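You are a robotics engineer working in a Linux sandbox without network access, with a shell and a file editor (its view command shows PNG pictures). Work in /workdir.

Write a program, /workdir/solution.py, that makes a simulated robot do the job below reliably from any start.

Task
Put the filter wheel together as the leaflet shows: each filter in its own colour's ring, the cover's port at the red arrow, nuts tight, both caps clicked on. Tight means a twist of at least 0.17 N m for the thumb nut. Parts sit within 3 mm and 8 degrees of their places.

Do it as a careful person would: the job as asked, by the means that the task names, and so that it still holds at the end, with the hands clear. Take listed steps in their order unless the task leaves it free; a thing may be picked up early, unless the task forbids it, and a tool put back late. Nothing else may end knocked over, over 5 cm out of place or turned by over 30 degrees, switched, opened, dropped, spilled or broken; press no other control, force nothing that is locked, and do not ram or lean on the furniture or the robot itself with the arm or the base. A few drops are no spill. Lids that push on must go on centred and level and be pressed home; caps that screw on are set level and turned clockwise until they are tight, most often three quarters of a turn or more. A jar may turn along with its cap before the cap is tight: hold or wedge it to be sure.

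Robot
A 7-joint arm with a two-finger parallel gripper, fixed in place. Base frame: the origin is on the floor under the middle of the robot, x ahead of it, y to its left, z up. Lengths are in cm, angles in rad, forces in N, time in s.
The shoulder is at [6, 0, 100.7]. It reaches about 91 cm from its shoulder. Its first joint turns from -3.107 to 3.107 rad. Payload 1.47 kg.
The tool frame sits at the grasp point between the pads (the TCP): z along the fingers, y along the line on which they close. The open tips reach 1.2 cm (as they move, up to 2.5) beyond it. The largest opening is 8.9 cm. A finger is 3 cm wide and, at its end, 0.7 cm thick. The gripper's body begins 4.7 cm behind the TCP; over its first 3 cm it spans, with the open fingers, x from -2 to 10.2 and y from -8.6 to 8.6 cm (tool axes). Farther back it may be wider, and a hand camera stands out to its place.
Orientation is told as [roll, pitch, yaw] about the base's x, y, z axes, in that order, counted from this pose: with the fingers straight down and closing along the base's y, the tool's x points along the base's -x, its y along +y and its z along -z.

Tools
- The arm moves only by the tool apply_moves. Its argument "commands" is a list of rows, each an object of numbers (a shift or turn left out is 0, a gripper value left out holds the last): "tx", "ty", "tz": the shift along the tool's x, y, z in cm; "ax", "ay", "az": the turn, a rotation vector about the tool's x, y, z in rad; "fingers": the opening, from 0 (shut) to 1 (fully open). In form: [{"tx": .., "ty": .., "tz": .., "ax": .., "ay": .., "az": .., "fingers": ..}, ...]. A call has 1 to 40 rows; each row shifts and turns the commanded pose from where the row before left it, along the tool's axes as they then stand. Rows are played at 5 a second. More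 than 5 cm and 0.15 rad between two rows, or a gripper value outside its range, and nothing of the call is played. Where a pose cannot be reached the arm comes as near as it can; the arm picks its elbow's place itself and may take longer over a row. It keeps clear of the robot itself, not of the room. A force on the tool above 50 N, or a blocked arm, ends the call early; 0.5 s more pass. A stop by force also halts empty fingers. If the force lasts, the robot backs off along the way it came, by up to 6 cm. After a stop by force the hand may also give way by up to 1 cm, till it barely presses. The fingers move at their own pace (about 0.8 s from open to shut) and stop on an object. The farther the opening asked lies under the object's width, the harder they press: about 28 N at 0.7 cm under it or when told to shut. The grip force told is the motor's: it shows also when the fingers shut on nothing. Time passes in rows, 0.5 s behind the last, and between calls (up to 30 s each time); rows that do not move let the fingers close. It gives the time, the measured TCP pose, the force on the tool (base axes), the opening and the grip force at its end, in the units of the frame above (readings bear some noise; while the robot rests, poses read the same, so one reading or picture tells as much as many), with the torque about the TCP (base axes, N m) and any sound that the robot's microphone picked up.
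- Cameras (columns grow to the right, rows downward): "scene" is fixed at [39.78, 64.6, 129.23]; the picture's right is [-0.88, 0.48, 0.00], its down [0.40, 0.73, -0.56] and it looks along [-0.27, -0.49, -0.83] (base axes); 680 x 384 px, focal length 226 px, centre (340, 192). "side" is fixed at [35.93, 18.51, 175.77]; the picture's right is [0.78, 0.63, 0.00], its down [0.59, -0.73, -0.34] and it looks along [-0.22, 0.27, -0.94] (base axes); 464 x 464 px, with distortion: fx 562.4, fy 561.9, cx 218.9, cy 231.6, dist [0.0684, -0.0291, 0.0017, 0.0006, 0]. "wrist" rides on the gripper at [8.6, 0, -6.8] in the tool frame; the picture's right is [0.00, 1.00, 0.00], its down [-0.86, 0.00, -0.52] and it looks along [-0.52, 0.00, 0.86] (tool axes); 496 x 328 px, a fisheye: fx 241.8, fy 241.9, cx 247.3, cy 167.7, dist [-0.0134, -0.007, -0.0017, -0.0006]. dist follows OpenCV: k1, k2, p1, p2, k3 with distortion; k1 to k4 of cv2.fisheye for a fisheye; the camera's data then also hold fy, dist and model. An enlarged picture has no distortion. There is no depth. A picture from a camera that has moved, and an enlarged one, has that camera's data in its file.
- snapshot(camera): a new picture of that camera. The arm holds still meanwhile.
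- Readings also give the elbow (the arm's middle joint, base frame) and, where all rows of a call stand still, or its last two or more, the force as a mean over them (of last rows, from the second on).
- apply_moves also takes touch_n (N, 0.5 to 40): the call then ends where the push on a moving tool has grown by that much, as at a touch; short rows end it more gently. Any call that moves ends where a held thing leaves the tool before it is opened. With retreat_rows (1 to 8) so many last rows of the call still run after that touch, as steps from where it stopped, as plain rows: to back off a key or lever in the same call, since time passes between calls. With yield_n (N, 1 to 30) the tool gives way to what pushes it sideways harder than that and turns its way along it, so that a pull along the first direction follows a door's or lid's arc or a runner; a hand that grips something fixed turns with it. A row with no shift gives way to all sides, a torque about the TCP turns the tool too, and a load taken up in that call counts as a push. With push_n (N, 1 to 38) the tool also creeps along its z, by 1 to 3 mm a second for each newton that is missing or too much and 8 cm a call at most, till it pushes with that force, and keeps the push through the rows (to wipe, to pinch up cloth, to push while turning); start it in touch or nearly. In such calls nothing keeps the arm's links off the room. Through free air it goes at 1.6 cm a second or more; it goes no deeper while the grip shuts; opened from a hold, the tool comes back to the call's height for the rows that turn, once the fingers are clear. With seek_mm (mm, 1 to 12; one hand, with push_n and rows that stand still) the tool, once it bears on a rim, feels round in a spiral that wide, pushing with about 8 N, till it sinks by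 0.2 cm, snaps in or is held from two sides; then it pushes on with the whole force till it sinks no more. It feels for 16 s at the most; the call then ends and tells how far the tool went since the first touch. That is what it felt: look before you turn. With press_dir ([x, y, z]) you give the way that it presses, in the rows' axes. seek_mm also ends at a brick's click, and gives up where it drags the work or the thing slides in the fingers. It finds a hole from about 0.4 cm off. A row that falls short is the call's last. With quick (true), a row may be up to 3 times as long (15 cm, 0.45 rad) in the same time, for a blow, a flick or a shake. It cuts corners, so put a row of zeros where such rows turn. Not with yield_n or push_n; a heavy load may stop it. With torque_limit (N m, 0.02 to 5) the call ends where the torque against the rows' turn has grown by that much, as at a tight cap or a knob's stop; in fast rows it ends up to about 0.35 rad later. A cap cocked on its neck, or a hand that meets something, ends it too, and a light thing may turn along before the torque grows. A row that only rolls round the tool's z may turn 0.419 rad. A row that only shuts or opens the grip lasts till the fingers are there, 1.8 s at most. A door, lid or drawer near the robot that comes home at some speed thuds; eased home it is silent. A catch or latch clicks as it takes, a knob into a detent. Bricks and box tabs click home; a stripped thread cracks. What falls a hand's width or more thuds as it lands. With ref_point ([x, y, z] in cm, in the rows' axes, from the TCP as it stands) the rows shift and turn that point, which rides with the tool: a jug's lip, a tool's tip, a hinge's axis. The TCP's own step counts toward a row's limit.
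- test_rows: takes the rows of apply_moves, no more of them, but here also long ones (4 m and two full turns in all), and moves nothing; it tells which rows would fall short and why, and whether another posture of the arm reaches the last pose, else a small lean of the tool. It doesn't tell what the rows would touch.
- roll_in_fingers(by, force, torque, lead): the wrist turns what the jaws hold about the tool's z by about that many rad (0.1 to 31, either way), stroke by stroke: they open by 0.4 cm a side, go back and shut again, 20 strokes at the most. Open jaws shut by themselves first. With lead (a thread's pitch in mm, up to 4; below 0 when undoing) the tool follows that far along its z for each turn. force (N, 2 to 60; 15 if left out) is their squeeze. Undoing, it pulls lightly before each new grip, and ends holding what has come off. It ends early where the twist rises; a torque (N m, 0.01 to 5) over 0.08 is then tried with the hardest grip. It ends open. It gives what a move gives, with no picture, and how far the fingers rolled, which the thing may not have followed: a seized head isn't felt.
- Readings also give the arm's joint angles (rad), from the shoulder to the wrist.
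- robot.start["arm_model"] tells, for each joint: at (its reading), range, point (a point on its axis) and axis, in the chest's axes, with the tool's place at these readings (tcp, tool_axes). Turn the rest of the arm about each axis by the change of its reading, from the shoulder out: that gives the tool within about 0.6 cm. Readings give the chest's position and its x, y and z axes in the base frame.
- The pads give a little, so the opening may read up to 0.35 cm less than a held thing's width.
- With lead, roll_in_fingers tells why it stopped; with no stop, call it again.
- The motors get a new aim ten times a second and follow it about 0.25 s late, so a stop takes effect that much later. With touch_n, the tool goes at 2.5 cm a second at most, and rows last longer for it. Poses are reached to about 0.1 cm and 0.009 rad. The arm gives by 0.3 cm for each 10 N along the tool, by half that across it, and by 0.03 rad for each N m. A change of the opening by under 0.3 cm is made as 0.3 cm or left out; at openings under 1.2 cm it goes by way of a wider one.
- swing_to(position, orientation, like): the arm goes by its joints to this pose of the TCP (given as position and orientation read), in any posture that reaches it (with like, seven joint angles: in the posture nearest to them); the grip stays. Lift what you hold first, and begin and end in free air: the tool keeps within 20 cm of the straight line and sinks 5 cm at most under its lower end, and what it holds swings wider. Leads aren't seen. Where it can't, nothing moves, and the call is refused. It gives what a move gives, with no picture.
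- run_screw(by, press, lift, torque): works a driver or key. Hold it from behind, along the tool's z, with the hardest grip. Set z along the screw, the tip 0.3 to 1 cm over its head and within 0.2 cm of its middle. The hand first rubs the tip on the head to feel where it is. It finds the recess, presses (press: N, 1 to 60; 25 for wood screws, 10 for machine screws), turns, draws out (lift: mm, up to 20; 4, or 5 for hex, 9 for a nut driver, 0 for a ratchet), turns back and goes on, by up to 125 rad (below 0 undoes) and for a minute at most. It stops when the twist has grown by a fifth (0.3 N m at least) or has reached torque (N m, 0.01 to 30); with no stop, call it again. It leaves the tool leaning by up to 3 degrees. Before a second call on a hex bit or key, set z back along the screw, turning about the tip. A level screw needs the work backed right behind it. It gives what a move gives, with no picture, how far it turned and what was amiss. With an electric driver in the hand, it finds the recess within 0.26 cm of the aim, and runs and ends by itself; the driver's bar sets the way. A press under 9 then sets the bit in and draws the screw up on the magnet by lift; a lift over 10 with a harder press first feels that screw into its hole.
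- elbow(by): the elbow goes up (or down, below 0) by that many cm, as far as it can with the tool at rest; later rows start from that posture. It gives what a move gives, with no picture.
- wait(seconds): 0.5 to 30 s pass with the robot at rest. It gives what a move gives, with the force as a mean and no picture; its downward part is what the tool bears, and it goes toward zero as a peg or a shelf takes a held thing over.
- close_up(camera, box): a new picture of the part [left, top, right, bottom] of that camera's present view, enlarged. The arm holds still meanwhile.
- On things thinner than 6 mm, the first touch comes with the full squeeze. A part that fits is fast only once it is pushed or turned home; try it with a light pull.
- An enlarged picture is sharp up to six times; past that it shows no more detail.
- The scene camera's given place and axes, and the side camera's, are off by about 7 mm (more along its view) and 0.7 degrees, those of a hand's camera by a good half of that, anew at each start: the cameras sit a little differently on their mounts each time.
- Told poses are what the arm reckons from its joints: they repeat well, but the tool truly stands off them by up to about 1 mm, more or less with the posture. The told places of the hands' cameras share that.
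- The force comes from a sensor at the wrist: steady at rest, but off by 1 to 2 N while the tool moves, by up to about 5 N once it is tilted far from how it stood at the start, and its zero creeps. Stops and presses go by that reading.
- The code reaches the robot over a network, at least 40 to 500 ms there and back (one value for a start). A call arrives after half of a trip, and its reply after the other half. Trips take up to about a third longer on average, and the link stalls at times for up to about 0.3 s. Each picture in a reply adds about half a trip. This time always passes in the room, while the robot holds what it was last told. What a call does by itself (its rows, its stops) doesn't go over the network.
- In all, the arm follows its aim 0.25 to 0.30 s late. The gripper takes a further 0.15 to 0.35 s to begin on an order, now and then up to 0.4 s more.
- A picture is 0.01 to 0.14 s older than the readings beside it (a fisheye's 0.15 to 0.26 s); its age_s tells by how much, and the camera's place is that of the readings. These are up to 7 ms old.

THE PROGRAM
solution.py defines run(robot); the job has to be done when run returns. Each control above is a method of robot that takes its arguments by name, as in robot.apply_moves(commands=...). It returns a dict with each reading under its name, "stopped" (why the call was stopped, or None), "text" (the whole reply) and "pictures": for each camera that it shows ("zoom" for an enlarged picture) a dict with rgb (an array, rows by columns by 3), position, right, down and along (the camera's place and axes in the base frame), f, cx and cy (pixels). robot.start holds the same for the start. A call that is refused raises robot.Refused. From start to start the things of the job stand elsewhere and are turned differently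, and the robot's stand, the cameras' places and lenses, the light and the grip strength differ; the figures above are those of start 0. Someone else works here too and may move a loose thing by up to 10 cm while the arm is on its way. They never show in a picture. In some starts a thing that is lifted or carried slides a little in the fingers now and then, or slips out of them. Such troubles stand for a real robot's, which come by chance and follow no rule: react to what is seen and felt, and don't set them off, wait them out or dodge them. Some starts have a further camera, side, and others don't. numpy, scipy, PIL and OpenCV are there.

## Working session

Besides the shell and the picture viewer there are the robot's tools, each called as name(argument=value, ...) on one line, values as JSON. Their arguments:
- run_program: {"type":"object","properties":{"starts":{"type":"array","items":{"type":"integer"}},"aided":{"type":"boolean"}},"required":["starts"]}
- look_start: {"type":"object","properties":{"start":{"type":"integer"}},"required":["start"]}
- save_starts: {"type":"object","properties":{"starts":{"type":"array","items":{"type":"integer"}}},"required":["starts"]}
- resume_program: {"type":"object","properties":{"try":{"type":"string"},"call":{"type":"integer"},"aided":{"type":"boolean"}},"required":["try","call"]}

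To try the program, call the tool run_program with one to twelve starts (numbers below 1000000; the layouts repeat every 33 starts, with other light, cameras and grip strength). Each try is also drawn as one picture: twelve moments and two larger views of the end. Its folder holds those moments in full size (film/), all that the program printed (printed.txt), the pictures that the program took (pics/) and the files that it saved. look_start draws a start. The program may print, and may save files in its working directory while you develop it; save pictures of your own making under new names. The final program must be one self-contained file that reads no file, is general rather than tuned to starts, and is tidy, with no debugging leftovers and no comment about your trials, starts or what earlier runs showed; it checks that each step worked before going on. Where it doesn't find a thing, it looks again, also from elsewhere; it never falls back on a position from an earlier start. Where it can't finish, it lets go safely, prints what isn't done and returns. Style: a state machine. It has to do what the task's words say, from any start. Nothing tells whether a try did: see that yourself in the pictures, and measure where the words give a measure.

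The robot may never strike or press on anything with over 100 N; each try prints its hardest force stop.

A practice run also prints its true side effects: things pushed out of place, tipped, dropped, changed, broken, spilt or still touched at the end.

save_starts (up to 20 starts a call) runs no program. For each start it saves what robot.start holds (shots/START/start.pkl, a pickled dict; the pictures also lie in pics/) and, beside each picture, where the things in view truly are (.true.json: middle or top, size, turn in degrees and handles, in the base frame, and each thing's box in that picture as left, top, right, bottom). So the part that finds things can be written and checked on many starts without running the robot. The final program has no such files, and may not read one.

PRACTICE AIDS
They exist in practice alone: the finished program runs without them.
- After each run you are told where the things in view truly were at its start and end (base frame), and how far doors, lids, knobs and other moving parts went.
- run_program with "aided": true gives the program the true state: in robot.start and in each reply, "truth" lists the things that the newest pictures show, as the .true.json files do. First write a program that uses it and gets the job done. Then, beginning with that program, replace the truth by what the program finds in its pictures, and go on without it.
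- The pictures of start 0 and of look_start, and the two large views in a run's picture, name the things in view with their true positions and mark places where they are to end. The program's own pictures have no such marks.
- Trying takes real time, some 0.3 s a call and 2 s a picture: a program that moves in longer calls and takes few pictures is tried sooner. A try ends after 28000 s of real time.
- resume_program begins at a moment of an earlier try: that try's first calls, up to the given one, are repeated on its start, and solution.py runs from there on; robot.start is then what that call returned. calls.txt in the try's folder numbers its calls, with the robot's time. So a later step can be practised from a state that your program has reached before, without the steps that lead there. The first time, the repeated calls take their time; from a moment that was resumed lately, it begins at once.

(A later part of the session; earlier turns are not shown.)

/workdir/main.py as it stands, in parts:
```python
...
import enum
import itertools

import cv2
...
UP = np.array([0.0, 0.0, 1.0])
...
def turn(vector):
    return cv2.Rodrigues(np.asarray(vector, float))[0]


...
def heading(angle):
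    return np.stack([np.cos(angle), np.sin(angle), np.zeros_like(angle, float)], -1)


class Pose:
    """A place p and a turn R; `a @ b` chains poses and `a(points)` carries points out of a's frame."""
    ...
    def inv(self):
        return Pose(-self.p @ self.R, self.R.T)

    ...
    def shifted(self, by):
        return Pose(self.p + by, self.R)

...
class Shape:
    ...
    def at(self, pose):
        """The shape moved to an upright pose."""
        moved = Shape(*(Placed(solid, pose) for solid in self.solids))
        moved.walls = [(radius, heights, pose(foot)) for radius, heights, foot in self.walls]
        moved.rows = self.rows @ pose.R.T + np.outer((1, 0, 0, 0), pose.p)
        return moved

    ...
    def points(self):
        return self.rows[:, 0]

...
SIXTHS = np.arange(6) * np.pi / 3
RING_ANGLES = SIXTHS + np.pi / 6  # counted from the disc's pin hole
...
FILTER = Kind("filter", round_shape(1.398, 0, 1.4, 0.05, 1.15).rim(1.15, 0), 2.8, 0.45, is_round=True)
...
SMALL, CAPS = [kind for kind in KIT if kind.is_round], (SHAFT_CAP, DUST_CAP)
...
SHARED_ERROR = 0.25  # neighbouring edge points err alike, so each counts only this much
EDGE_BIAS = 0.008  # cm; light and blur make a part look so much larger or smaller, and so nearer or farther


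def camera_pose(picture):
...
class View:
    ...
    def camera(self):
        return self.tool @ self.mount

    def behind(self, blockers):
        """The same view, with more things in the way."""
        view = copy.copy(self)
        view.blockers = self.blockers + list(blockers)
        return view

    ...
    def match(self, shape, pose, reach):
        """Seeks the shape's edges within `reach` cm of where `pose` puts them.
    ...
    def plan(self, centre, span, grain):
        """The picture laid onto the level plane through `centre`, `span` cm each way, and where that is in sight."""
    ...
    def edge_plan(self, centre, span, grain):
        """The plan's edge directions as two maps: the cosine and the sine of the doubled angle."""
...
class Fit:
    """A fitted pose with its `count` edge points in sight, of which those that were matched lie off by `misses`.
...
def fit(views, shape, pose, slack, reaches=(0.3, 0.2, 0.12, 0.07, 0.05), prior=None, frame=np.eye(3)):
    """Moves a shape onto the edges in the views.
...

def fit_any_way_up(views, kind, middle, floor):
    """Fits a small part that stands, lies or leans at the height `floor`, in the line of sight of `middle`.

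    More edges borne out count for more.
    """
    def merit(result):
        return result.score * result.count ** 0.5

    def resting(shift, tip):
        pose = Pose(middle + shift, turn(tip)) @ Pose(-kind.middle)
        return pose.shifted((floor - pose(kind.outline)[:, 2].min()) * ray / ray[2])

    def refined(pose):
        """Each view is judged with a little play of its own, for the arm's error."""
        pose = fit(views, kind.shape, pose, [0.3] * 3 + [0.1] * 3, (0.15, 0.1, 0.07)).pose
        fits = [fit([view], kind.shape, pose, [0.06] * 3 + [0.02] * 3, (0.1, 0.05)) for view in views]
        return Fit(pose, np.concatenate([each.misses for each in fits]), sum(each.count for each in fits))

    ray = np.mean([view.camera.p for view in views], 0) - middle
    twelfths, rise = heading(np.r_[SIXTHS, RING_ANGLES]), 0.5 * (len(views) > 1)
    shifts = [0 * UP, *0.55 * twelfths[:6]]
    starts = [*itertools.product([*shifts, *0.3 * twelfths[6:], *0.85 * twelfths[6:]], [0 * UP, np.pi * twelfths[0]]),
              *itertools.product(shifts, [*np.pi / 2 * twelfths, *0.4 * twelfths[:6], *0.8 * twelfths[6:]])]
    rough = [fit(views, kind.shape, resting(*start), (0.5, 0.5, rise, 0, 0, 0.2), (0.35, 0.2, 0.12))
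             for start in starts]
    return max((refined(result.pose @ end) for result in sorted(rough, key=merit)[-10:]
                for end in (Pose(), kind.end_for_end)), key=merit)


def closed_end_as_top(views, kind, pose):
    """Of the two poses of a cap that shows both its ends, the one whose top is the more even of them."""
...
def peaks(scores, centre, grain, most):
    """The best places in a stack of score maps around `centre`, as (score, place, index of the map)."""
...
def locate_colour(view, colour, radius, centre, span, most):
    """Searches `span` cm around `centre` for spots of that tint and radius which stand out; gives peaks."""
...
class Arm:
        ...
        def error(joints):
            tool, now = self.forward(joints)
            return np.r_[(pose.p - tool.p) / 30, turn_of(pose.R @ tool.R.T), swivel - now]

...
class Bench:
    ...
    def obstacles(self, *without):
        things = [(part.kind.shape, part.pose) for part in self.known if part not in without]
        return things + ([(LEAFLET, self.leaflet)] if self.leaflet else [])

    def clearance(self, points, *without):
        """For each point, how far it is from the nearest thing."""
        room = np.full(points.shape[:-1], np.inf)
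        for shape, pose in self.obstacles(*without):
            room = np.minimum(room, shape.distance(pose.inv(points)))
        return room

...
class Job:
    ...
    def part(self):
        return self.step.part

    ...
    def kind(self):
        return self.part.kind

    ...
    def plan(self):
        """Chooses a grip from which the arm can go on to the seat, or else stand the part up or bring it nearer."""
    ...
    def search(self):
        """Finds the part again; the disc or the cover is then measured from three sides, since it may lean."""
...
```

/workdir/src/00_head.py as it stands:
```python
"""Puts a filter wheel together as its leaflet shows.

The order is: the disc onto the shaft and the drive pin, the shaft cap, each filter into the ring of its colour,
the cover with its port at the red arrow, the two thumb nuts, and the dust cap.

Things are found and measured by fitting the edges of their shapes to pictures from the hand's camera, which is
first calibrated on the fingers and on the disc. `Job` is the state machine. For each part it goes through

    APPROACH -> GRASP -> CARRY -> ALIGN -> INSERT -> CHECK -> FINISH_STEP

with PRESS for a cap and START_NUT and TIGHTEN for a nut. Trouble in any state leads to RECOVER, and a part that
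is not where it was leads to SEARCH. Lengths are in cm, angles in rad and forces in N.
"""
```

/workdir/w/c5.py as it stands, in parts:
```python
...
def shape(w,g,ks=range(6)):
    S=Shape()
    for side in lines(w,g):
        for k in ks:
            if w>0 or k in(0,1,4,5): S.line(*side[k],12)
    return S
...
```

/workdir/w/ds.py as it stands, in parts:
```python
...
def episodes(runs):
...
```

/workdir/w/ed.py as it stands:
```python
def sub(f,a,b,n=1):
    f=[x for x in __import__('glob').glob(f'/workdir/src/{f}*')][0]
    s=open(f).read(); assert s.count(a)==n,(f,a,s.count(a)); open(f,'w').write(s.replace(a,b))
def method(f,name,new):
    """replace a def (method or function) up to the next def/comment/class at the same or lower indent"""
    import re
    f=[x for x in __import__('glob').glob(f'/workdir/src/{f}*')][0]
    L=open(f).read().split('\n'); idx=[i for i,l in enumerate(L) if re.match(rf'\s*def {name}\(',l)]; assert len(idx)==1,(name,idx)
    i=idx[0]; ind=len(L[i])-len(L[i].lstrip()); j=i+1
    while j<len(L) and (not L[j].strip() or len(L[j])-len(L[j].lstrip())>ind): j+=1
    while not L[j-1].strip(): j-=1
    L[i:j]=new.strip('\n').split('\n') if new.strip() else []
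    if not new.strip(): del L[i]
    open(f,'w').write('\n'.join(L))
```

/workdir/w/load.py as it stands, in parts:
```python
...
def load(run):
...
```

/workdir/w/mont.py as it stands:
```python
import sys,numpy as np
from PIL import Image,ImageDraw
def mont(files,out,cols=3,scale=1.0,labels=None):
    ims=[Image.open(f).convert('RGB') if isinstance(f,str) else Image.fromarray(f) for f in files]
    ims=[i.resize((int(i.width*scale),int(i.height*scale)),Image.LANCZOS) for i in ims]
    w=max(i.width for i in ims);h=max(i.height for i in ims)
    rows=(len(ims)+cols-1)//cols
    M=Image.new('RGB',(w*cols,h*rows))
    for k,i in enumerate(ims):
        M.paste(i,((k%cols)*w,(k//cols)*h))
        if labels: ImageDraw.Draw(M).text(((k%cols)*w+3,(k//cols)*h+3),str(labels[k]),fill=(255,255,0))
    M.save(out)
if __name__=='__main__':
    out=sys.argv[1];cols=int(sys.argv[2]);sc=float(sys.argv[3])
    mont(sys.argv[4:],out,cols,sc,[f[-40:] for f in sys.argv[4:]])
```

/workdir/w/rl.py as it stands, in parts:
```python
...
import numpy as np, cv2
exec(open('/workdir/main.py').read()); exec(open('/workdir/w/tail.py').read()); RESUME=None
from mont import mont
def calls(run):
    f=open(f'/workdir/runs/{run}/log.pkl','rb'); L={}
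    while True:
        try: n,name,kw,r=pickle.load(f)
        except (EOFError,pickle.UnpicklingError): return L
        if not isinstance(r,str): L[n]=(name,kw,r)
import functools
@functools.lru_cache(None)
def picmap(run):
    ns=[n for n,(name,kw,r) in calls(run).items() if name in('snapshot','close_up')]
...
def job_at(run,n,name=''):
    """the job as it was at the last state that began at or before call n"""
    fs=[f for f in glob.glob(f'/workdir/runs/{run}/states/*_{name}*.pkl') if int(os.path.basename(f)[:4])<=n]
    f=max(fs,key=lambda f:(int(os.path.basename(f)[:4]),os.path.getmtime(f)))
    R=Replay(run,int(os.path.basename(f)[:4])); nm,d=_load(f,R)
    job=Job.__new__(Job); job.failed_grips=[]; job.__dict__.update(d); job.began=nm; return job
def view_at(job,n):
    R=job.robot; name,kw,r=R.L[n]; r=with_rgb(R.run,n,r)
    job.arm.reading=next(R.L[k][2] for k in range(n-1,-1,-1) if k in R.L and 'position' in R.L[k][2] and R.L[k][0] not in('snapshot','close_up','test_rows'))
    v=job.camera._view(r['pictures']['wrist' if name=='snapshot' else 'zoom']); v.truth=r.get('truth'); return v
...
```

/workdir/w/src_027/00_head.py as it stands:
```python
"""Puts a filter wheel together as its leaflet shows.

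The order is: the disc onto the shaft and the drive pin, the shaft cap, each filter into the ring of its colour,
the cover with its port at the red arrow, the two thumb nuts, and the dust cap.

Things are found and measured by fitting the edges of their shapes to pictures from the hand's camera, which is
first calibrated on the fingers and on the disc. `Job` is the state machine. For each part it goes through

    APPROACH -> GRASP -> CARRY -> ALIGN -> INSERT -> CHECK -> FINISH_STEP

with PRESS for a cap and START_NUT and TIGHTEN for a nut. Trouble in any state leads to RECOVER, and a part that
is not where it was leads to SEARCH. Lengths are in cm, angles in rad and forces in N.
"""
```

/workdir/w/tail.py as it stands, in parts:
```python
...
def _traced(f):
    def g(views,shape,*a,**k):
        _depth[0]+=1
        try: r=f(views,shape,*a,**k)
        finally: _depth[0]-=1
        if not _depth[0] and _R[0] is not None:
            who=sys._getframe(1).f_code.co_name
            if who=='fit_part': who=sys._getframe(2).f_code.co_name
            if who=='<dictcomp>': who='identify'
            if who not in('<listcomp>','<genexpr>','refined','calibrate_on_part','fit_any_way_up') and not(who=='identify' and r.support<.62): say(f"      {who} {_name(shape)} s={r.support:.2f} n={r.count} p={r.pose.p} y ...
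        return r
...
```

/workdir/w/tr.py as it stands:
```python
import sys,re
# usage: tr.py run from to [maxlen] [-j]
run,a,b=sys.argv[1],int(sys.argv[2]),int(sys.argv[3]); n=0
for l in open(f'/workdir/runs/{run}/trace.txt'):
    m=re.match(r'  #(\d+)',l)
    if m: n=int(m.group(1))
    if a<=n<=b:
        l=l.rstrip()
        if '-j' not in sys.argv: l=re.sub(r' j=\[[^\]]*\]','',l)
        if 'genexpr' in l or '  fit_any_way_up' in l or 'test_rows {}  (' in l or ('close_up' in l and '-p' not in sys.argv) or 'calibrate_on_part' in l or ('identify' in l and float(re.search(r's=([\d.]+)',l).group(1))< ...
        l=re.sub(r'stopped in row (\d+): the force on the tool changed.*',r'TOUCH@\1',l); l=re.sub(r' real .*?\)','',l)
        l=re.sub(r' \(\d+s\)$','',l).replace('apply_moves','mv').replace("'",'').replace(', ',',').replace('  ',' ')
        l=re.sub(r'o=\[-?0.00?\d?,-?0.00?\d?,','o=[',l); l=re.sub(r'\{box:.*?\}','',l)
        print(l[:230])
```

```bash
cd /workdir && cat > w/any2.py <<'E'
def stencil_of(points, tangents, half, grain):
    """Level edge points as a pattern to lay on an edge plan."""
    column, row = (np.round(points[:, :2] / grain).astype(int) + half).T
    stencil = np.zeros((2 * half + 1, 2 * half + 1, 2), np.float32)
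    np.add.at(stencil, (row, column), heading(2 * np.arctan2(tangents[:, 1], tangents[:, 0]))[:, :2])
    return stencil

GRAIN=0.12; POW=0.5; MOST=10
def locate_any_way_up(views, kind, centre, span, rises, most):
    grain, found = GRAIN, []
    rays = [(view.camera.p - centre) / (view.camera.p - centre)[2] for view in views]
    half = int(np.hypot(kind.radius, kind.height / 2) * np.linalg.norm(rays, axis=1).max() / grain) + 2
    centres = centre + np.outer(rises, np.mean(rays, 0))
    plans = [[view.edge_plan(level, span + half * grain, grain) for view in views] for level in centres]
    for tilt in np.linspace(0, np.pi, 9):
        for axis in heading(np.linspace(0, 2 * np.pi, int(1 + 23 * np.sin(tilt)), endpoint=False)):
            pose, stencils, count = Pose(0 * UP, turn(tilt * axis)) @ Pose(-kind.middle), [], 0
            for view, ray in zip(views, rays):
                rows = kind.shape.edges(pose.inv(view.camera.p - centre))
                edges = np.array([pose(rows[:, 0]), rows[:, 1] @ pose.R.T])
                stencils.append(stencil_of(*edges - edges[..., 2:] * ray, half, grain))
                count += len(rows)
            scores = np.array([sum(cv2.matchTemplate(plan, stencil, cv2.TM_CCORR) for plan, stencil in zip(level, stencils)) for level in plans])
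            score, place, level = peaks(scores, 0 * UP, grain, 1)[0]
            found.append((score / count ** POW, pose.shifted(place + centres[level])))
    return [pose for _, pose in sorted(found, key=lambda peak: -peak[0])[:most]]

def fit_any2(views, kind, middle, span, rises):
    def merit(result):
        return result.score * result.count ** 0.5

    def refined(pose):
        pose = fit(views, kind.shape, pose, [0.3] * 3 + [0.1] * 3, (0.25, 0.15, 0.1, 0.07)).pose
        fits = [fit([view], kind.shape, pose, [0.06] * 3 + [0.02] * 3, (0.1, 0.05)) for view in views]
        return Fit(pose, np.concatenate([each.misses for each in fits]), sum(each.count for each in fits))

    return max((refined(pose @ end) for pose in locate_any_way_up(views, kind, middle, span, rises, MOST)
                for end in (Pose(), kind.end_for_end)), key=merit)
E
cat > w/ds2.py <<'E'
"""examinations: (episode, picture numbers, candidate middle, old result)"""
exec(open('/workdir/w/rl.py').read())
import re
E=pickle.load(open('/workdir/w/episodes.pkl','rb')); X=[]
for i,e in enumerate(E):
    lo,hi=e['n'],e['pics'][-1][0]; shots=[]
    for l in open(f"/workdir/runs/{e['run']}/trace.txt"):
        m=re.match(r'  #(\d+) (\w+)',l)
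        if m:
            n=int(m.group(1))
            if m.group(2)=='close_up': shots.append(n)
        m=re.search(r'any_way\[(\d)\] .* from \[(.*?)\] s=([\d.]+) n=(\d+) mid=\[(.*?)\] tilt=([\d.]+)',l)
        if m and lo<n<=hi:
            k=int(m.group(1)); f=lambda s:np.array(s.split(),float)
            X.append(dict(ep=i,ns=shots[-k:],mid=f(m.group(2)),s=float(m.group(3)),n=int(m.group(4)),got=f(m.group(5)),tilt=float(m.group(6))))
pickle.dump(X,open('/workdir/w/exams.pkl','wb')); print(len(X))
E
python3 w/ds2.py
cat > w/ev2.py <<'E'
import os; os.environ['OMP_NUM_THREADS']=os.environ['OPENBLAS_NUM_THREADS']='1'
exec(open('/workdir/w/rl.py').read()); exec(open('/workdir/w/any2.py').read()); cv2.setNumThreads(1)
import time, multiprocessing as mp
for a in sys.argv[2:]: exec(a)
E=pickle.load(open('/workdir/w/episodes.pkl','rb')); X=pickle.load(open('/workdir/w/exams.pkl','rb'))
def terr(kind,tilt,T):
    d=abs(np.degrees(tilt)-T['tilt'])
    return min(d,abs(180-np.degrees(tilt)-T['tilt'])) if kind is FILTER else d
def work(i):
    e=E[i]; job=job_at(e['run'],e['n'],'search'); out=[]; kind=job.kind; c=np.array(e['T']['centre']); neg=pos=0
    for x in X:
        if x['ep']!=i or (len(x['ns'])==1)!=(sys.argv[1]=='1'): continue
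        views=[view_at(job,n).behind(job.bench.obstacles()) for n in x['ns']]
        v=views[0]; ray=(v.camera.p-x['mid']); ray/=ray[2]
        off=np.linalg.norm((x['mid']+ray*(c-x['mid'])[2]-c)[:2]) if len(views)==1 else np.linalg.norm((x['mid']-c)[:2])
        true=off<1.6
        if true: pos+=1
        else: neg+=1
        if (pos if true else neg)>(3 if true else 2): continue
        t=time.time()
        r=fit_any2(views,kind,x['mid'],2.0,np.arange(-3.0,1.0,0.5)) if len(views)==1 else fit_any2(views,kind,x['mid'],2.0,np.arange(-2.7,1.0,0.3))
        pose=closed_end_as_top(views,kind,r.pose) if kind in CAPS and len(views)>1 else r.pose
        m=pose(kind.middle)
        out.append((i,x['ns'][0],kind.name,true,off,x['s'],np.linalg.norm(x['got']-c),terr(kind,x['tilt'],e['T']),r.support,r.count,np.linalg.norm(m-c),terr(kind,pose.tilt,e['T']),time.time()-t))
    return out
if __name__=='__main__':
    with mp.Pool(2) as P: R=[r for o in P.map(work,range(len(E)),1) for r in o]
    pickle.dump(R,open(f'/workdir/w/ev2_{sys.argv[1]}.pkl','wb'))
    pos=[r for r in R if r[3]]; neg=[r for r in R if not r[3]]
    print('pos',len(pos),'old good',sum(r[6]<.8 and min(r[7],180-r[7])<12 for r in pos),'new good',sum(r[10]<.8 and min(r[11],180-r[11])<12 for r in pos),'time',np.mean([r[-1] for r in R]))
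    for r in pos:
        if r[10]>.6 or r[11]>12 or r[8]<.7 or r[6]>.8: print('%d #%d %s %s off %.1f | old s=%.2f d=%.1f t=%.0f | new s=%.2f n=%d d=%.1f t=%.0f'%r[:-1])
    print('neg',len(neg),'old',np.sort([r[5] for r in neg])[::-1],'new',[(r[0],r[1],round(r[8],2),r[9],round(r[10],1)) for r in sorted(neg,key=lambda r:-r[8])])
E
time python3 w/ev2.py 1 2>&1 | sed 's/np.float64//g'
```

```text
518
pos 103 old good 75 new good 68 time 3.1384577840790713
3 #155 shaft cap True off 0.1 | old s=1.00 d=0.1 t=0 | new s=0.70 n=122 d=0.6 t=176
9 #103 shaft cap True off 0.2 | old s=0.98 d=0.1 t=1 | new s=1.00 n=82 d=0.1 t=179
12 #187 dust cap True off 0.3 | old s=0.95 d=0.1 t=0 | new s=0.83 n=112 d=0.6 t=19
13 #283 dust cap True off 0.3 | old s=0.94 d=0.2 t=0 | new s=0.84 n=103 d=0.6 t=24
14 #311 dust cap True off 0.3 | old s=0.98 d=0.1 t=0 | new s=0.88 n=102 d=0.6 t=19
15 #339 dust cap True off 0.3 | old s=0.98 d=0.1 t=0 | new s=0.79 n=128 d=0.9 t=4
16 #368 dust cap True off 0.4 | old s=0.91 d=0.1 t=1 | new s=0.37 n=137 d=2.4 t=70
17 #397 dust cap True off 1.6 | old s=0.78 d=0.5 t=5 | new s=0.76 n=79 d=0.6 t=0
17 #423 dust cap True off 1.5 | old s=0.26 d=1.9 t=90 | new s=0.83 n=63 d=0.6 t=0
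18 #76 thumb nut True off 0.4 | old s=0.30 d=1.0 t=45 | new s=0.48 n=103 d=3.0 t=48
18 #77 thumb nut True off 0.4 | old s=0.33 d=0.7 t=70 | new s=0.40 n=109 d=5.2 t=52
22 #193 dust cap True off 0.4 | old s=0.43 d=0.6 t=56 | new s=0.64 n=127 d=1.2 t=1
22 #195 dust cap True off 0.3 | old s=0.91 d=0.2 t=116 | new s=0.88 n=85 d=0.2 t=116
27 #432 dust cap True off 0.3 | old s=0.95 d=0.1 t=1 | new s=0.85 n=82 d=0.6 t=6
30 #103 filter True off 0.1 | old s=0.91 d=0.2 t=1 | new s=0.77 n=122 d=3.0 t=4
33 #189 dust cap True off 0.9 | old s=0.38 d=1.3 t=0 | new s=0.70 n=138 d=0.4 t=2
34 #273 dust cap True off 0.2 | old s=0.95 d=0.2 t=0 | new s=0.70 n=137 d=0.7 t=43
35 #302 dust cap True off 0.3 | old s=0.94 d=0.2 t=0 | new s=0.82 n=119 d=0.9 t=19
36 #331 dust cap True off 0.1 | old s=0.93 d=0.2 t=0 | new s=0.87 n=111 d=0.7 t=19
37 #360 dust cap True off 0.2 | old s=0.91 d=0.2 t=0 | new s=0.81 n=118 d=0.9 t=20
38 #389 dust cap True off 0.2 | old s=0.94 d=0.2 t=0 | new s=0.92 n=79 d=0.4 t=180
39 #419 dust cap True off 0.4 | old s=0.91 d=0.2 t=1 | new s=0.42 n=138 d=4.0 t=23
41 #64 shaft cap True off 0.4 | old s=0.91 d=0.2 t=1 | new s=0.82 n=127 d=0.8 t=3
46 #197 thumb nut True off 0.0 | old s=0.94 d=0.2 t=1 | new s=0.77 n=136 d=0.6 t=11
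50 #116 shaft cap True off 0.3 | old s=0.90 d=1.0 t=1 | new s=0.92 n=114 d=0.5 t=0
50 #158 shaft cap True off 0.3 | old s=0.54 d=0.8 t=15 | new s=0.85 n=68 d=0.2 t=96
50 #242 shaft cap True off 0.8 | old s=0.54 d=0.9 t=16 | new s=0.88 n=112 d=0.3 t=1
51 #611 shaft cap True off 0.1 | old s=0.88 d=1.0 t=175 | new s=0.98 n=86 d=0.5 t=32
51 #691 shaft cap True off 0.1 | old s=1.00 d=0.6 t=1 | new s=1.00 n=89 d=0.7 t=2
51 #726 shaft cap True off 0.2 | old s=0.89 d=1.0 t=1 | new s=0.90 n=88 d=0.8 t=1
53 #134 dust cap True off 1.3 | old s=0.70 d=1.3 t=1 | new s=0.92 n=109 d=0.3 t=1
59 #134 filter True off 1.1 | old s=0.60 d=0.9 t=24 | new s=0.88 n=122 d=0.4 t=1
61 #86 filter True off 0.2 | old s=0.87 d=1.0 t=1 | new s=0.53 n=121 d=1.8 t=83
61 #97 filter True off 1.5 | old s=0.46 d=2.1 t=40 | new s=0.70 n=121 d=2.0 t=68
61 #99 filter True off 1.4 | old s=0.54 d=2.4 t=0 | new s=0.57 n=125 d=2.0 t=1
62 #181 filter True off 0.0 | old s=0.93 d=0.3 t=1 | new s=0.93 n=120 d=0.7 t=1
64 #99 filter True off 1.6 | old s=0.47 d=1.9 t=54 | new s=0.96 n=125 d=0.2 t=0
64 #100 filter True off 1.5 | old s=0.53 d=1.0 t=32 | new s=0.98 n=129 d=0.1 t=0
65 #101 thumb nut True off 0.0 | old s=0.97 d=0.1 t=1 | new s=0.87 n=100 d=0.6 t=22
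66 #194 thumb nut True off 0.6 | old s=0.99 d=0.4 t=1 | new s=0.97 n=58 d=1.7 t=1
67 #116 thumb nut True off 1.2 | old s=0.51 d=1.1 t=90 | new s=0.95 n=124 d=0.2 t=0
68 #198 dust cap True off 0.8 | old s=0.60 d=2.2 t=4 | new s=0.56 n=80 d=2.1 t=0
68 #223 dust cap True off 1.2 | old s=0.53 d=2.5 t=1 | new s=0.40 n=136 d=2.4 t=124
68 #243 dust cap True off 0.8 | old s=0.68 d=1.8 t=12 | new s=0.90 n=81 d=0.2 t=0
69 #139 dust cap True off 1.4 | old s=0.46 d=1.5 t=133 | new s=0.60 n=131 d=1.6 t=144
69 #141 dust cap True off 0.1 | old s=1.00 d=0.1 t=1 | new s=0.65 n=114 d=1.4 t=169
70 #180 dust cap True off 1.1 | old s=1.00 d=0.1 t=0 | new s=0.65 n=114 d=1.7 t=165
71 #208 dust cap True off 0.3 | old s=0.76 d=1.8 t=19 | new s=0.59 n=134 d=1.8 t=179
72 #73 shaft cap True off 0.2 | old s=1.00 d=0.2 t=1 | new s=0.74 n=122 d=0.2 t=179
73 #104 shaft cap True off 0.1 | old s=0.71 d=1.3 t=5 | new s=0.99 n=82 d=0.1 t=0
74 #133 shaft cap True off 0.2 | old s=1.00 d=0.2 t=0 | new s=0.82 n=61 d=2.9 t=10
75 #161 shaft cap True off 1.6 | old s=0.52 d=1.4 t=93 | new s=0.90 n=80 d=0.1 t=7
76 #104 thumb nut True off 0.1 | old s=0.99 d=0.1 t=0 | new s=0.72 n=121 d=0.9 t=4
78 #73 dust cap True off 0.4 | old s=0.84 d=0.2 t=0 | new s=0.51 n=138 d=0.5 t=2
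79 #101 dust cap True off 0.3 | old s=0.96 d=0.1 t=1 | new s=0.81 n=118 d=0.9 t=8
80 #129 dust cap True off 0.5 | old s=0.91 d=0.2 t=1 | new s=0.73 n=139 d=2.2 t=0
81 #157 dust cap True off 0.1 | old s=0.97 d=0.2 t=0 | new s=0.73 n=82 d=0.7 t=7
83 #113 filter True off 0.3 | old s=0.83 d=0.2 t=2 | new s=0.85 n=122 d=2.8 t=3
86 #210 filter True off 0.3 | old s=0.87 d=0.1 t=2 | new s=0.79 n=123 d=1.8 t=36
neg 30 old [0.65 0.63 0.62 0.61 0.6  0.59 0.58 0.58 0.57 0.56 0.52 0.5  0.49 0.49 0.48 0.48 0.47 0.46 0.46 0.44 0.44 0.43 0.43 0.43 0.41 0.41 0.41 0.36 0.35 0.35] new [(85, 180, (0.99), 110, (0.2)), (22, 194, (0.87), 85, (0.2)), (17, 417, (0.82), 56, (0.7)), (68, 197, (0.82), 83, (0.5)), (73, 102, (0.74), 85, (8.7)), (61, 96, (0.72), 121, (2.0)), (17, 407, (0.72), 81, (0.4)), (59, 132, (0.71), 122, (8.0)), (60, 180, (0.71), 121, (4.7)), (50, 113, (0.71), 85, (7.6)), (59, 133, (0.7), 122, (7.9)), (61, 98, (0.6), 114, (4.3)), (60, 179, (0.59), 101, (5.2)), (87, 255, (0.59), 122, (1.2)), (70, 169, (0.57), 135, (5.2)), (69, 128, (0.56), 134, (8.2)), (68, 208, (0.56), 115, (2.7)), (51, 622, (0.56), 81, (6.9)), (18, 66, (0.54), 161, (23.9)), (50, 112, (0.53), 75, (5.1)), (51, 621, (0.53), 83, (4.1)), (33, 190, (0.5), 138, (8.3)), (33, 200, (0.5), 124, (12.1)), (73, 103, (0.49), 122, (4.7)), (77, 147, (0.45), 137, (19.0)), (66, 184, (0.43), 174, (27.5)), (69, 138, (0.37), 116, (8.1)), (70, 179, (0.36), 120, (4.1)), (87, 265, (0.34), 122, (15.1)), (77, 157, (0.33), 154, (17.4))]
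real	3m43.205s
user	7m2.499s
sys	0m1.362s
```

```bash
cd /workdir && cat >> w/any2.py <<'E'

MODE='A'; TABLE=74.0
def fit_any3(views, kind, middle, floor):
    def merit(result):
        return result.score * result.count ** 0.5

    def resting(floor, shift, tip):
        pose = Pose(middle + shift, turn(tip)) @ Pose(-kind.middle)
        return pose.shifted((floor - pose(kind.outline)[:, 2].min()) * ray / ray[2])

    def refined(pose):
        pose = fit(views, kind.shape, pose, [0.3] * 3 + [0.1] * 3, (0.15, 0.1, 0.07)).pose
        fits = [fit([view], kind.shape, pose, [0.06] * 3 + [0.02] * 3, (0.1, 0.05)) for view in views]
        return Fit(pose, np.concatenate([each.misses for each in fits]), sum(each.count for each in fits))

    ray = np.mean([view.camera.p for view in views], 0) - middle
    floors=[f for f in floor-np.arange(4.) if f>TABLE-.3]
    twelfths, rise = heading(np.r_[SIXTHS, RING_ANGLES]), 0.5 * (len(views) > 1)
    shifts = [0 * UP, *0.55 * twelfths[:6]]
    starts = [*itertools.product([*shifts, *0.3 * twelfths[6:], *0.85 * twelfths[6:]], [0 * UP, np.pi * twelfths[0]]),
              *itertools.product(shifts, [*np.pi / 2 * twelfths, *0.4 * twelfths[:6], *0.8 * twelfths[6:]])]
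    if MODE=='B': poses=[resting(f,*s) for f in floors for s in starts]
    else:
        poses=[]
        grain=GRAIN
        rays = [(view.camera.p - middle) / (view.camera.p - middle)[2] for view in views]
        half = int(np.hypot(kind.radius, kind.height / 2) * np.linalg.norm(rays, axis=1).max() / grain) + 2
        plan=functools.lru_cache(None)(lambda k,z: views[k].edge_plan(middle+(z-middle[2])*ray/ray[2],SPAN+half*grain,grain))
        for tilt in np.linspace(0, np.pi, 9):
            for axis in heading(np.linspace(0, 2 * np.pi, int(1 + 23 * np.sin(tilt)), endpoint=False)):
                pose, stencils = Pose(0 * UP, turn(tilt * axis)) @ Pose(-kind.middle), []
                for view, r in zip(views, rays):
                    rows = kind.shape.edges(pose.inv(view.camera.p - middle))
                    edges = np.array([pose(rows[:, 0]), rows[:, 1] @ pose.R.T])
                    stencils.append(stencil_of(*edges - edges[..., 2:] * r, half, grain))
                zs=[round(4*(f-pose(kind.outline)[:,2].min()))/4 for f in floors]
                scores=np.array([sum(cv2.matchTemplate(plan(k,z),s,cv2.TM_CCORR) for k,s in enumerate(stencils)) for z in zs])
                for level in (range(len(zs)) if np.sin(tilt)<.1 else [None]):
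                    for score,place,lv in peaks(scores if level is None else scores[level:level+1],0*UP,grain,1):
                        poses.append(resting(floors[lv if level is None else level],place,tilt*axis))
    rough = [fit(views, kind.shape, p, (0.5, 0.5, rise, TS, TS, 0.2), (0.35, 0.2, 0.12)) for p in poses]
    return max((refined(result.pose @ end) for result in sorted(rough, key=merit)[-10:]
                for end in (Pose(), kind.end_for_end)), key=merit)
SPAN=2.0; TS=0
E
python3 - <<'E'
s=open('/workdir/w/ev2.py').read()
s=s.replace("r=fit_any2(views,kind,x['mid'],2.0,np.arange(-3.0,1.0,0.5)) if len(views)==1 else fit_any2(views,kind,x['mid'],2.0,np.arange(-2.7,1.0,0.3))",
"""H=job.bench.height; globals()['TABLE']=H
        floor=x['mid'][2]-0.9 if len(views)==1 else x['floor']
        if floor<H+.15: floor=H
        r=fit_any3(views,kind,x['mid'],floor)""")
s=s.replace("true=off<1.6","true=off<2.4")
s=s.replace("if r[10]>.6 or r[11]>12 or r[8]<.7 or r[6]>.8","if r[10]>.8 or min(r[11],180-r[11])>12 or r[8]<.7")
s=s.replace("    out=[]","    out=[]").replace("for x in X:\n","for k,x in enumerate(X):\n        if len(x['ns'])>1: x['floor']=X[k-1]['got'][2]-abs(np.cos(X[k-1]['tilt']))*kind.height/2-np.sin(X[k-1]['tilt'])*kind.radius\n")
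open('/workdir/w/ev2.py','w').write(s)
E
time python3 w/ev2.py 1 2>&1 | sed 's/np.float64//g'
```

```text
pos 106 old good 74 new good 83 time 6.490949260466026
17 #397 dust cap True off 1.6 | old s=0.78 d=0.5 t=5 | new s=0.65 n=112 d=0.5 t=160
17 #407 dust cap True off 1.8 | old s=0.58 d=2.3 t=96 | new s=0.96 n=48 d=0.4 t=26
18 #76 thumb nut True off 0.4 | old s=0.30 d=1.0 t=45 | new s=0.48 n=102 d=1.8 t=48
18 #77 thumb nut True off 0.4 | old s=0.33 d=0.7 t=70 | new s=0.29 n=89 d=1.6 t=44
22 #193 dust cap True off 0.4 | old s=0.43 d=0.6 t=56 | new s=0.89 n=85 d=0.2 t=116
22 #194 dust cap True off 2.0 | old s=0.41 d=2.3 t=59 | new s=0.86 n=85 d=0.2 t=116
22 #195 dust cap True off 0.3 | old s=0.91 d=0.2 t=116 | new s=0.91 n=85 d=0.2 t=116
40 #448 dust cap True off 0.1 | old s=0.91 d=0.2 t=1 | new s=0.74 n=80 d=0.9 t=19
50 #116 shaft cap True off 0.3 | old s=0.90 d=1.0 t=1 | new s=0.90 n=122 d=0.9 t=1
50 #158 shaft cap True off 0.3 | old s=0.54 d=0.8 t=15 | new s=0.70 n=122 d=1.0 t=3
50 #242 shaft cap True off 0.8 | old s=0.54 d=0.9 t=16 | new s=0.69 n=122 d=1.0 t=3
51 #611 shaft cap True off 0.1 | old s=0.88 d=1.0 t=175 | new s=0.77 n=121 d=1.3 t=20
51 #726 shaft cap True off 0.2 | old s=0.89 d=1.0 t=1 | new s=0.87 n=90 d=1.0 t=1
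60 #179 filter True off 2.4 | old s=0.35 d=2.0 t=30 | new s=0.54 n=126 d=1.5 t=7
61 #97 filter True off 1.5 | old s=0.46 d=2.1 t=40 | new s=0.66 n=99 d=1.5 t=51
64 #99 filter True off 1.6 | old s=0.47 d=1.9 t=54 | new s=0.61 n=145 d=3.9 t=31
64 #100 filter True off 1.5 | old s=0.53 d=1.0 t=32 | new s=0.66 n=103 d=3.3 t=6
68 #197 dust cap True off 2.1 | old s=0.48 d=2.6 t=10 | new s=0.63 n=84 d=2.0 t=8
68 #198 dust cap True off 0.8 | old s=0.60 d=2.2 t=4 | new s=0.65 n=84 d=1.1 t=7
68 #208 dust cap True off 1.8 | old s=0.50 d=3.2 t=55 | new s=0.79 n=48 d=1.3 t=10
71 #208 dust cap True off 0.3 | old s=0.76 d=1.8 t=19 | new s=0.71 n=78 d=1.6 t=18
73 #104 shaft cap True off 0.1 | old s=0.71 d=1.3 t=5 | new s=0.87 n=125 d=1.5 t=74
83 #113 filter True off 0.3 | old s=0.83 d=0.2 t=2 | new s=0.74 n=124 d=0.8 t=19
neg 26 old [0.7  0.66 0.65 0.63 0.62 0.61 0.6  0.59 0.58 0.57 0.56 0.52 0.49 0.48 0.47 0.46 0.44 0.44 0.44 0.43 0.43 0.41 0.36 0.35 0.3  0.26] new [(73, 103, (0.83), 84, (5.3)), (59, 132, (0.81), 104, (7.9)), (60, 190, (0.8), 88, (4.6)), (17, 445, (0.75), 136, (15.8)), (59, 133, (0.73), 120, (7.9)), (60, 180, (0.73), 121, (4.5)), (17, 435, (0.72), 98, (12.9)), (50, 113, (0.72), 82, (7.7)), (70, 169, (0.72), 82, (4.6)), (87, 255, (0.7), 122, (0.9)), (73, 102, (0.68), 85, (8.9)), (69, 128, (0.67), 82, (8.4)), (66, 184, (0.64), 164, (26.8)), (50, 112, (0.6), 82, (4.2)), (51, 622, (0.57), 124, (6.5)), (77, 147, (0.57), 145, (17.3)), (68, 218, (0.56), 120, (1.5)), (18, 66, (0.53), 146, (24.9)), (33, 190, (0.53), 138, (8.6)), (68, 219, (0.52), 75, (1.5)), (33, 200, (0.48), 120, (12.3)), (70, 179, (0.46), 114, (4.1)), (69, 138, (0.44), 134, (7.5)), (51, 621, (0.43), 99, (3.3)), (77, 157, (0.43), 144, (18.1)), (87, 265, (0.33), 121, (15.1))]
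real	7m24.476s
user	14m8.446s
sys	0m1.116s
```

```bash
cd /workdir && python3 - <<'E'
s=open('/workdir/w/any2.py').read()
s=s.replace("floors=[f for f in floor-np.arange(4.) if f>TABLE-.3]","floors=[f for f in floor-np.arange(0,3,.5) if f>TABLE-.3]")
s=s.replace("rough = [fit(views, kind.shape, p, (0.5, 0.5, rise, TS, TS, 0.2), (0.35, 0.2, 0.12)) for p in poses]",
"rough = [fit(views, kind.shape, p, (0.5, 0.5, max(rise,RS*(len(floors)>1)), *[TS*(abs(np.sin(2*p.tilt))>.1)]*2, 0.2), (0.35, 0.2, 0.12)) for p in poses]")
s+="RS=0.3\n"
open('/workdir/w/any2.py','w').write(s)
E
time python3 w/ev2.py 1 TS=0.1 2>&1 | sed 's/np.float64//g'
```

```text
pos 106 old good 74 new good 96 time 7.176458620663845
18 #76 thumb nut True off 0.4 | old s=0.30 d=1.0 t=45 | new s=0.50 n=104 d=1.8 t=48
18 #77 thumb nut True off 0.4 | old s=0.33 d=0.7 t=70 | new s=0.37 n=109 d=1.8 t=52
51 #611 shaft cap True off 0.1 | old s=0.88 d=1.0 t=175 | new s=0.75 n=122 d=1.7 t=19
51 #726 shaft cap True off 0.2 | old s=0.89 d=1.0 t=1 | new s=0.88 n=90 d=0.9 t=0
60 #179 filter True off 2.4 | old s=0.35 d=2.0 t=30 | new s=0.65 n=125 d=4.7 t=4
61 #96 filter True off 1.8 | old s=0.49 d=1.4 t=42 | new s=0.65 n=98 d=2.3 t=48
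61 #97 filter True off 1.5 | old s=0.46 d=2.1 t=40 | new s=0.57 n=119 d=2.5 t=78
68 #198 dust cap True off 0.8 | old s=0.60 d=2.2 t=4 | new s=0.56 n=78 d=2.8 t=9
68 #208 dust cap True off 1.8 | old s=0.50 d=3.2 t=55 | new s=0.52 n=131 d=2.6 t=120
69 #139 dust cap True off 1.4 | old s=0.46 d=1.5 t=133 | new s=0.65 n=133 d=1.8 t=160
83 #113 filter True off 0.3 | old s=0.83 d=0.2 t=2 | new s=0.64 n=121 d=0.3 t=1
neg 26 old [0.7  0.66 0.65 0.63 0.62 0.61 0.6  0.59 0.58 0.57 0.56 0.52 0.49 0.48 0.47 0.46 0.44 0.44 0.44 0.43 0.43 0.41 0.36 0.35 0.3  0.26] new [(17, 445, (0.81), 110, (15.8)), (73, 103, (0.76), 84, (5.2)), (60, 190, (0.76), 96, (4.6)), (50, 113, (0.76), 82, (7.6)), (60, 180, (0.74), 121, (4.8)), (73, 102, (0.73), 85, (8.5)), (59, 132, (0.72), 123, (8.0)), (17, 435, (0.72), 96, (12.7)), (59, 133, (0.71), 122, (8.0)), (50, 112, (0.69), 75, (4.2)), (51, 622, (0.65), 82, (6.9)), (66, 184, (0.64), 164, (26.8)), (33, 190, (0.61), 114, (6.1)), (70, 169, (0.6), 83, (5.0)), (77, 147, (0.57), 145, (17.3)), (68, 218, (0.57), 118, (3.0)), (87, 265, (0.55), 146, (16.2)), (51, 621, (0.54), 83, (4.1)), (18, 66, (0.53), 146, (24.9)), (87, 255, (0.51), 145, (3.3)), (69, 128, (0.5), 135, (8.3)), (33, 200, (0.49), 135, (11.5)), (69, 138, (0.48), 134, (7.7)), (68, 219, (0.46), 118, (3.0)), (77, 157, (0.43), 144, (18.1)), (70, 179, (0.39), 136, (4.4))]
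real	8m10.871s
user	15m54.220s
sys	0m1.185s
```

```bash
cd /workdir && python3 - <<'E'
exec(open('/workdir/w/rl.py').read())
run='030_start18'; job=job_at(run,143,'search'); b=job.bench; part=job.part; c=np.array([38.7,58.3,75.2])
for p in b.parts: print(p.kind.name,p.pose.p,p.there,p.colour)
L=calls(run); print([(t['name'],t['centre'],t['tilt']) for t in L[160][2]['truth'] if t['size'][0]<5])
for n in (146,160,175):
    v=view_at(job,n); eye=v.camera.p; centre=np.r_[eye[:2],b.height]
    print(n,'eye',eye,'off',c-centre,'span',.8*(eye-centre)[2])
    for score,place,_ in locate_colour(v,part.colour,part.kind.radius,centre,.8*(eye-centre)[2],8):
        sight=np.linspace(eye,place,300); hit=sight[np.argmax((b.clearance(sight)<0)|(sight[:,2]<b.height+.01))]
        print('   %.2f'%score,hit,'%.2f'%b.clearance(hit,*b.large))
E
python3 w/tr.py 030_start18 175 400 -p | grep -E 'any_way\[1|snapshot' | cut -c1-120 | head -50
```

```text
filter disc [23.94 45.83 78.51] True None
base [23.94 45.77 74.11] True None
cover [23.95 45.84 78.11] True None
shaft cap [38.75 45.8  74.12] True [0.53 0.2 ]
filter [43.87 37.13 74.12] True [ 0.02 -0.27]
filter [44.81 43.55 74.12] True [0.46 0.02]
dust cap [38.3  59.81 74.12] True [0.04 0.01]
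filter [31.77 31.73 74.12] True [0.4  0.42]
thumb nut [32.46 45.53 74.13] False [0.41 0.38]
thumb nut [44.64 58.83 74.12] True [0.42 0.38]
filter [53.56 55.23 74.12] True [-0.38 -0.33]
filter [42.01 52.28 74.12] True [0.06 0.05]
filter [55.46 32.69 74.12] True [-0.25  0.32]
[('camera filter', [46.2, 43.5, 74.7], 0), ('camera filter', [31.8, 31.7, 74.7], 0), ('camera filter', [55.4, 32.7, 74.7], 0), ('camera filter', [53.5, 55.3, 74.7], 0), ('camera filter', [43.9, 37.3, 74.7], 0), ('camera filter', [41.9, 52.3, 74.7], 0), ('shaft cap', [40.2, 40.6, 74.6], 0), ('thumb nut', [44.6, 58.9, 74.7], 0), ('thumb nut', [38.7, 58.3, 75.2], 90), ('dust cap', [37.6, 61.5, 74.6], 0)]
146 eye [ 35.81  54.28 107.73] off [2.89 4.02 1.08] span 26.887299925546564
   0.36 [31.58 32.78 75.47] -0.00
   0.30 [40.21 40.48 74.12] 3.57
   0.25 [38.52 57.96 75.14] -0.09
   0.18 [31.39 31.05 75.47] -0.00
   0.13 [45.98 43.33 75.47] -0.00
   0.04 [33.21 32.08 74.12] 0.08
   0.04 [15.91 69.71 76.48] -0.03
   0.04 [31.54 46.45 77.83] 6.77
160 eye [ 23.66  48.66 107.73] off [15.04  9.64  1.08] span 26.882342714205585
   0.58 [31.53 31.96 75.47] -0.00
   0.55 [44.39 58.84 75.47] -0.05
   0.47 [38.79 58.56 75.14] -0.09
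   0.31 [40.46 40.46 74.12] 3.37
   0.21 [31.1  71.34 79.29] -0.10
   0.17 [38.33 71.52 79.07] -0.11
   0.12 [45.54 43.48 75.47] -0.00
   0.11 [31.63 33.11 74.24] -0.01
175 eye [ 41.13  41.84 107.67] off [-2.43 16.46  1.08] span 26.83911772330006
   0.55 [44.58 58.73 75.47] -0.05
   0.55 [31.91 32.05 75.47] -0.00
   0.45 [38.61 58.72 75.13] -0.09
   0.29 [40.13 40.64 74.12] 3.73
   0.10 [45.93 43.57 75.47] -0.00
   0.10 [31.33 29.84 74.12] 0.54
   0.09 [33.33 31.84 74.12] 0.16
   0.08 [38.41 60.46 75.13] -0.09
 #175 snapshot {} 
   any_way[1] thumb nut from [40.23 40.68 75.02] s=0.55 n=150 mid=[40.06 40.87 75.39] tilt=1.55
   any_way[1] thumb nut from [40.16 40.67 75.02] s=0.48 n=145 mid=[40.35 40.52 75.47] tilt=1.58
   any_way[1] thumb nut from [31.59 30.16 75.02] s=0.31 n=99 mid=[31.8 30.25 75.39] tilt=1.48
 #190 snapshot {} 
   any_way[1] thumb nut from [39.77 40.57 75.02] s=0.54 n=171 mid=[39.76 40.65 75.4 ] tilt=1.56
   any_way[1] thumb nut from [40.1 40.39 75.02] s=0.46 n=146 mid=[40.35 40.51 75.48] tilt=1.59
 #205 snapshot {} 
   any_way[1] thumb nut from [40.16 40.47 75.02] s=0.57 n=146 mid=[39.97 40.52 75.42] tilt=1.54
   any_way[1] thumb nut from [40.07 40.56 75.02] s=0.39 n=137 mid=[40.49 40.36 75.41] tilt=1.54
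 #221 snapshot {} 
 #225 snapshot {} 
   any_way[1] thumb nut from [40.38 40.07 75.02] s=0.50 n=149 mid=[40.56 39.96 75.36] tilt=1.58
   any_way[1] thumb nut from [46.58 42.58 75.02] s=0.49 n=144 mid=[46.56 42.59 75.71] tilt=1.53
   any_way[1] thumb nut from [40.15 40.6 75.02] s=0.50 n=147 mid=[40.38 40.43 75.61] tilt=1.58
   any_way[1] thumb nut from [30.56 33.16 75.02] s=0.38 n=138 mid=[31.53 32.76 75.35] tilt=1.59
 #242 snapshot {} 
   any_way[1] thumb nut from [39.99 40.54 75.02] s=0.49 n=158 mid=[40.24 40.87 75.59] tilt=1.55
   any_way[1] thumb nut from [40.07 40.64 75.02] s=0.62 n=146 mid=[39.99 40.99 75.5 ] tilt=1.50
   any_way[1] thumb nut from [29.88 31.43 75.02] s=0.47 n=85 mid=[31.81 31.94 75.46] tilt=1.62
 #258 snapshot {} 
 #262 snapshot {} 
   any_way[1] thumb nut from [40.47 40.33 75.02] s=0.57 n=145 mid=[40.61 40.21 75.33] tilt=1.56
   any_way[1] thumb nut from [46.66 43.01 75.02] s=0.53 n=146 mid=[46.63 42.78 75.47] tilt=1.56
   any_way[1] thumb nut from [40.23 40.56 75.02] s=0.49 n=156 mid=[40.48 40.53 75.47] tilt=1.58
   any_way[1] thumb nut from [31.42 33.51 75.02] s=0.51 n=151 mid=[32.15 32.93 75.42] tilt=1.59
   any_way[1] thumb nut from [30.05 31.94 75.02] s=0.33 n=128 mid=[30.64 31.33 75.43] tilt=1.54
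```

```bash
cd /workdir && cp -r src w/src_030 && python3 - <<'E'
exec(open('/workdir/w/ed.py').read())
method('30','fit_any_way_up','''
def fit_any_way_up(views, kind, middle, floors):
    """Fits a small part that stands, lies or leans at one of the heights `floors`, near the line of sight of `middle`.

    More edges borne out count for more.
    """
    def merit(result):
        return result.score * result.count ** 0.5

    def rough(pose):
        rise, lean = 0.3 * (len(views) > 1 or len(floors) > 1), 0.1 * (abs(np.sin(2 * pose.tilt)) > 0.1)
        return fit(views, kind.shape, pose, (0.5, 0.5, rise, lean, lean, 0.2), (0.35, 0.2, 0.12))

    def refined(pose):
        """Each view is judged with a little play of its own, for the arm's error."""
        pose = fit(views, kind.shape, pose, [0.3] * 3 + [0.1] * 3, (0.15, 0.1, 0.07)).pose
        fits = [fit([view], kind.shape, pose, [0.06] * 3 + [0.02] * 3, (0.1, 0.05)) for view in views]
        return Fit(pose, np.concatenate([each.misses for each in fits]), sum(each.count for each in fits))

    likeliest = sorted(map(rough, locate_any_way_up(views, kind, middle, floors)), key=merit)[-10:]
    return max((refined(result.pose @ end) for result in likeliest for end in (Pose(), kind.end_for_end)), key=merit)
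''')
method('30','locate','''
def stencil_of(edges, half, grain):
    """Edge points (place and tangent) as a pattern to lay on an edge plan, `half` grains each way."""
    column, row = (np.round(edges[:, 0, :2] / grain).astype(int) + half).T
    stencil = np.zeros((2 * half + 1, 2 * half + 1, 2), np.float32)
    np.add.at(stencil, (row, column), heading(2 * np.arctan2(edges[:, 1, 1], edges[:, 1, 0]))[:, :2])
    return stencil


def locate(view, shapes, centre, span, grain, most=1):
    """Searches `span` cm around `centre` for the level edges of any of the shapes; gives peaks."""
    edges = [shape.rows[~shape.rows[:, 3].any(1), :2] for shape in shapes]
    half = int(max(np.abs(rows[:, 0, :2]).max() for rows in edges) / grain) + 2
    heights = np.concatenate(edges)[:, 0, 2]
    bands = [np.round(rows[:, 0, 2] - heights.min()) for rows in edges]
    planes = {band: heights[np.concatenate(bands) == band].mean() for band in np.unique(np.concatenate(bands))}
    plans = {band: view.edge_plan(centre + z * UP, span + half * grain, grain) for band, z in planes.items()}
    scores = [sum(cv2.matchTemplate(plans[band], stencil_of(rows[levels == band], half, grain), cv2.TM_CCORR)
                  for band in np.unique(levels)) / len(rows) for rows, levels in zip(edges, bands)]
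    return peaks(scores, centre, grain, most)


def locate_any_way_up(views, kind, middle, floors):
    """Searches near the line of sight of `middle` for a small part that rests at one of the heights `floors`.

    For each way that it may be tipped this gives the likeliest pose, and for a standing part one on each floor.
    """
    @functools.lru_cache(None)
    def plans(rise):
        return [view.edge_plan(middle + rise * rays.mean(0), SEARCH_SPAN + half * grain, grain) for view in views]

    def scores(rise, stencils):
        return sum(cv2.matchTemplate(plan, stencil, cv2.TM_CCORR) for plan, stencil in zip(plans(rise), stencils))

    rays, grain = np.array([view.camera.p - middle for view in views]), 0.12
    rays /= rays[:, 2:]
    half = int(np.hypot(kind.radius, kind.height / 2) * np.linalg.norm(rays, axis=1).max() / grain) + 2
    for tilt in np.linspace(0, np.pi, 9):
        for axis in heading(np.linspace(0, 2 * np.pi, int(1 + 23 * np.sin(tilt)), endpoint=False)):
            pose = Pose(R=turn(tilt * axis)) @ Pose(-kind.middle)
            edges = [kind.shape.edges(pose.inv(view.camera.p - middle))[:, :2] @ pose.R.T + [pose.p, 0 * UP]
                     for view in views]
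            stencils = [stencil_of(rows - rows[..., 2:] * ray, half, grain) for rows, ray in zip(edges, rays)]
            rises = floors - middle[2] - pose(kind.outline)[:, 2].min()
            for choice in rises[:, None] if np.sin(tilt) < 0.1 else [rises]:
                _, place, index = peaks([scores(round(4 * rise) / 4, stencils) for rise in choice], middle, grain, 1)[0]
                yield pose.shifted(place + choice[index] * rays.mean(0))
''')
sub('30',"so nearer or farther\n","so nearer or farther\nSEARCH_SPAN = 2.4  # cm each way, round a spot where a small part may lie\n")
sub('00',"import itertools\n","import functools\nimport itertools\n") if 'import itertools' in open('/workdir/src/00_head.py').read() else sub('10',"import itertools\n","import functools\nimport itertools\n")
E
cat src/*.py > main.py
python3 - <<'E'
s=open('/workdir/w/tail.py').read()
s=s.replace("if who not in('<listcomp>',","if who not in('rough','<listcomp>',")
open('/workdir/w/tail.py','w').write(s)
s=open('/workdir/w/ev2.py').read()
s=s.replace("r=fit_any3(views,kind,x['mid'],floor)","""floors=floor+(np.arange(0,-3,-.5) if len(views)==1 else np.arange(1.2,-1.3,-.4))
        floors=floors[floors>H-.3] if floor>H+.5 else np.array([H])
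        r=fit_any_way_up(views,kind,x['mid'],floors)""").replace("; exec(open('/workdir/w/any2.py').read())","")
s=s.replace("if r[10]>.8 or min(r[11],180-r[11])>12 or r[8]<.7","if r[10]>.5 or r[11]>12 or r[8]<.72 or r[8]<r[5]-.06 or r[6]>.5 or r[7]>12")
open('/workdir/w/ev2.py','w').write(s)
E
timeout 570 python3 w/ev2.py 3 2>&1 | sed 's/np.float64//g'
```

```text
(no output)
```

```bash
cd /workdir && pkill -f ev2.py; (time python3 w/ev2.py 3) > w/ev2_3.txt 2>&1; sed 's/np.float64//g' w/ev2_3.txt
```

```text
Still running in the background as job /tmp/bash_jobs.1000/9020a0a4cabc (pid 11565).
```

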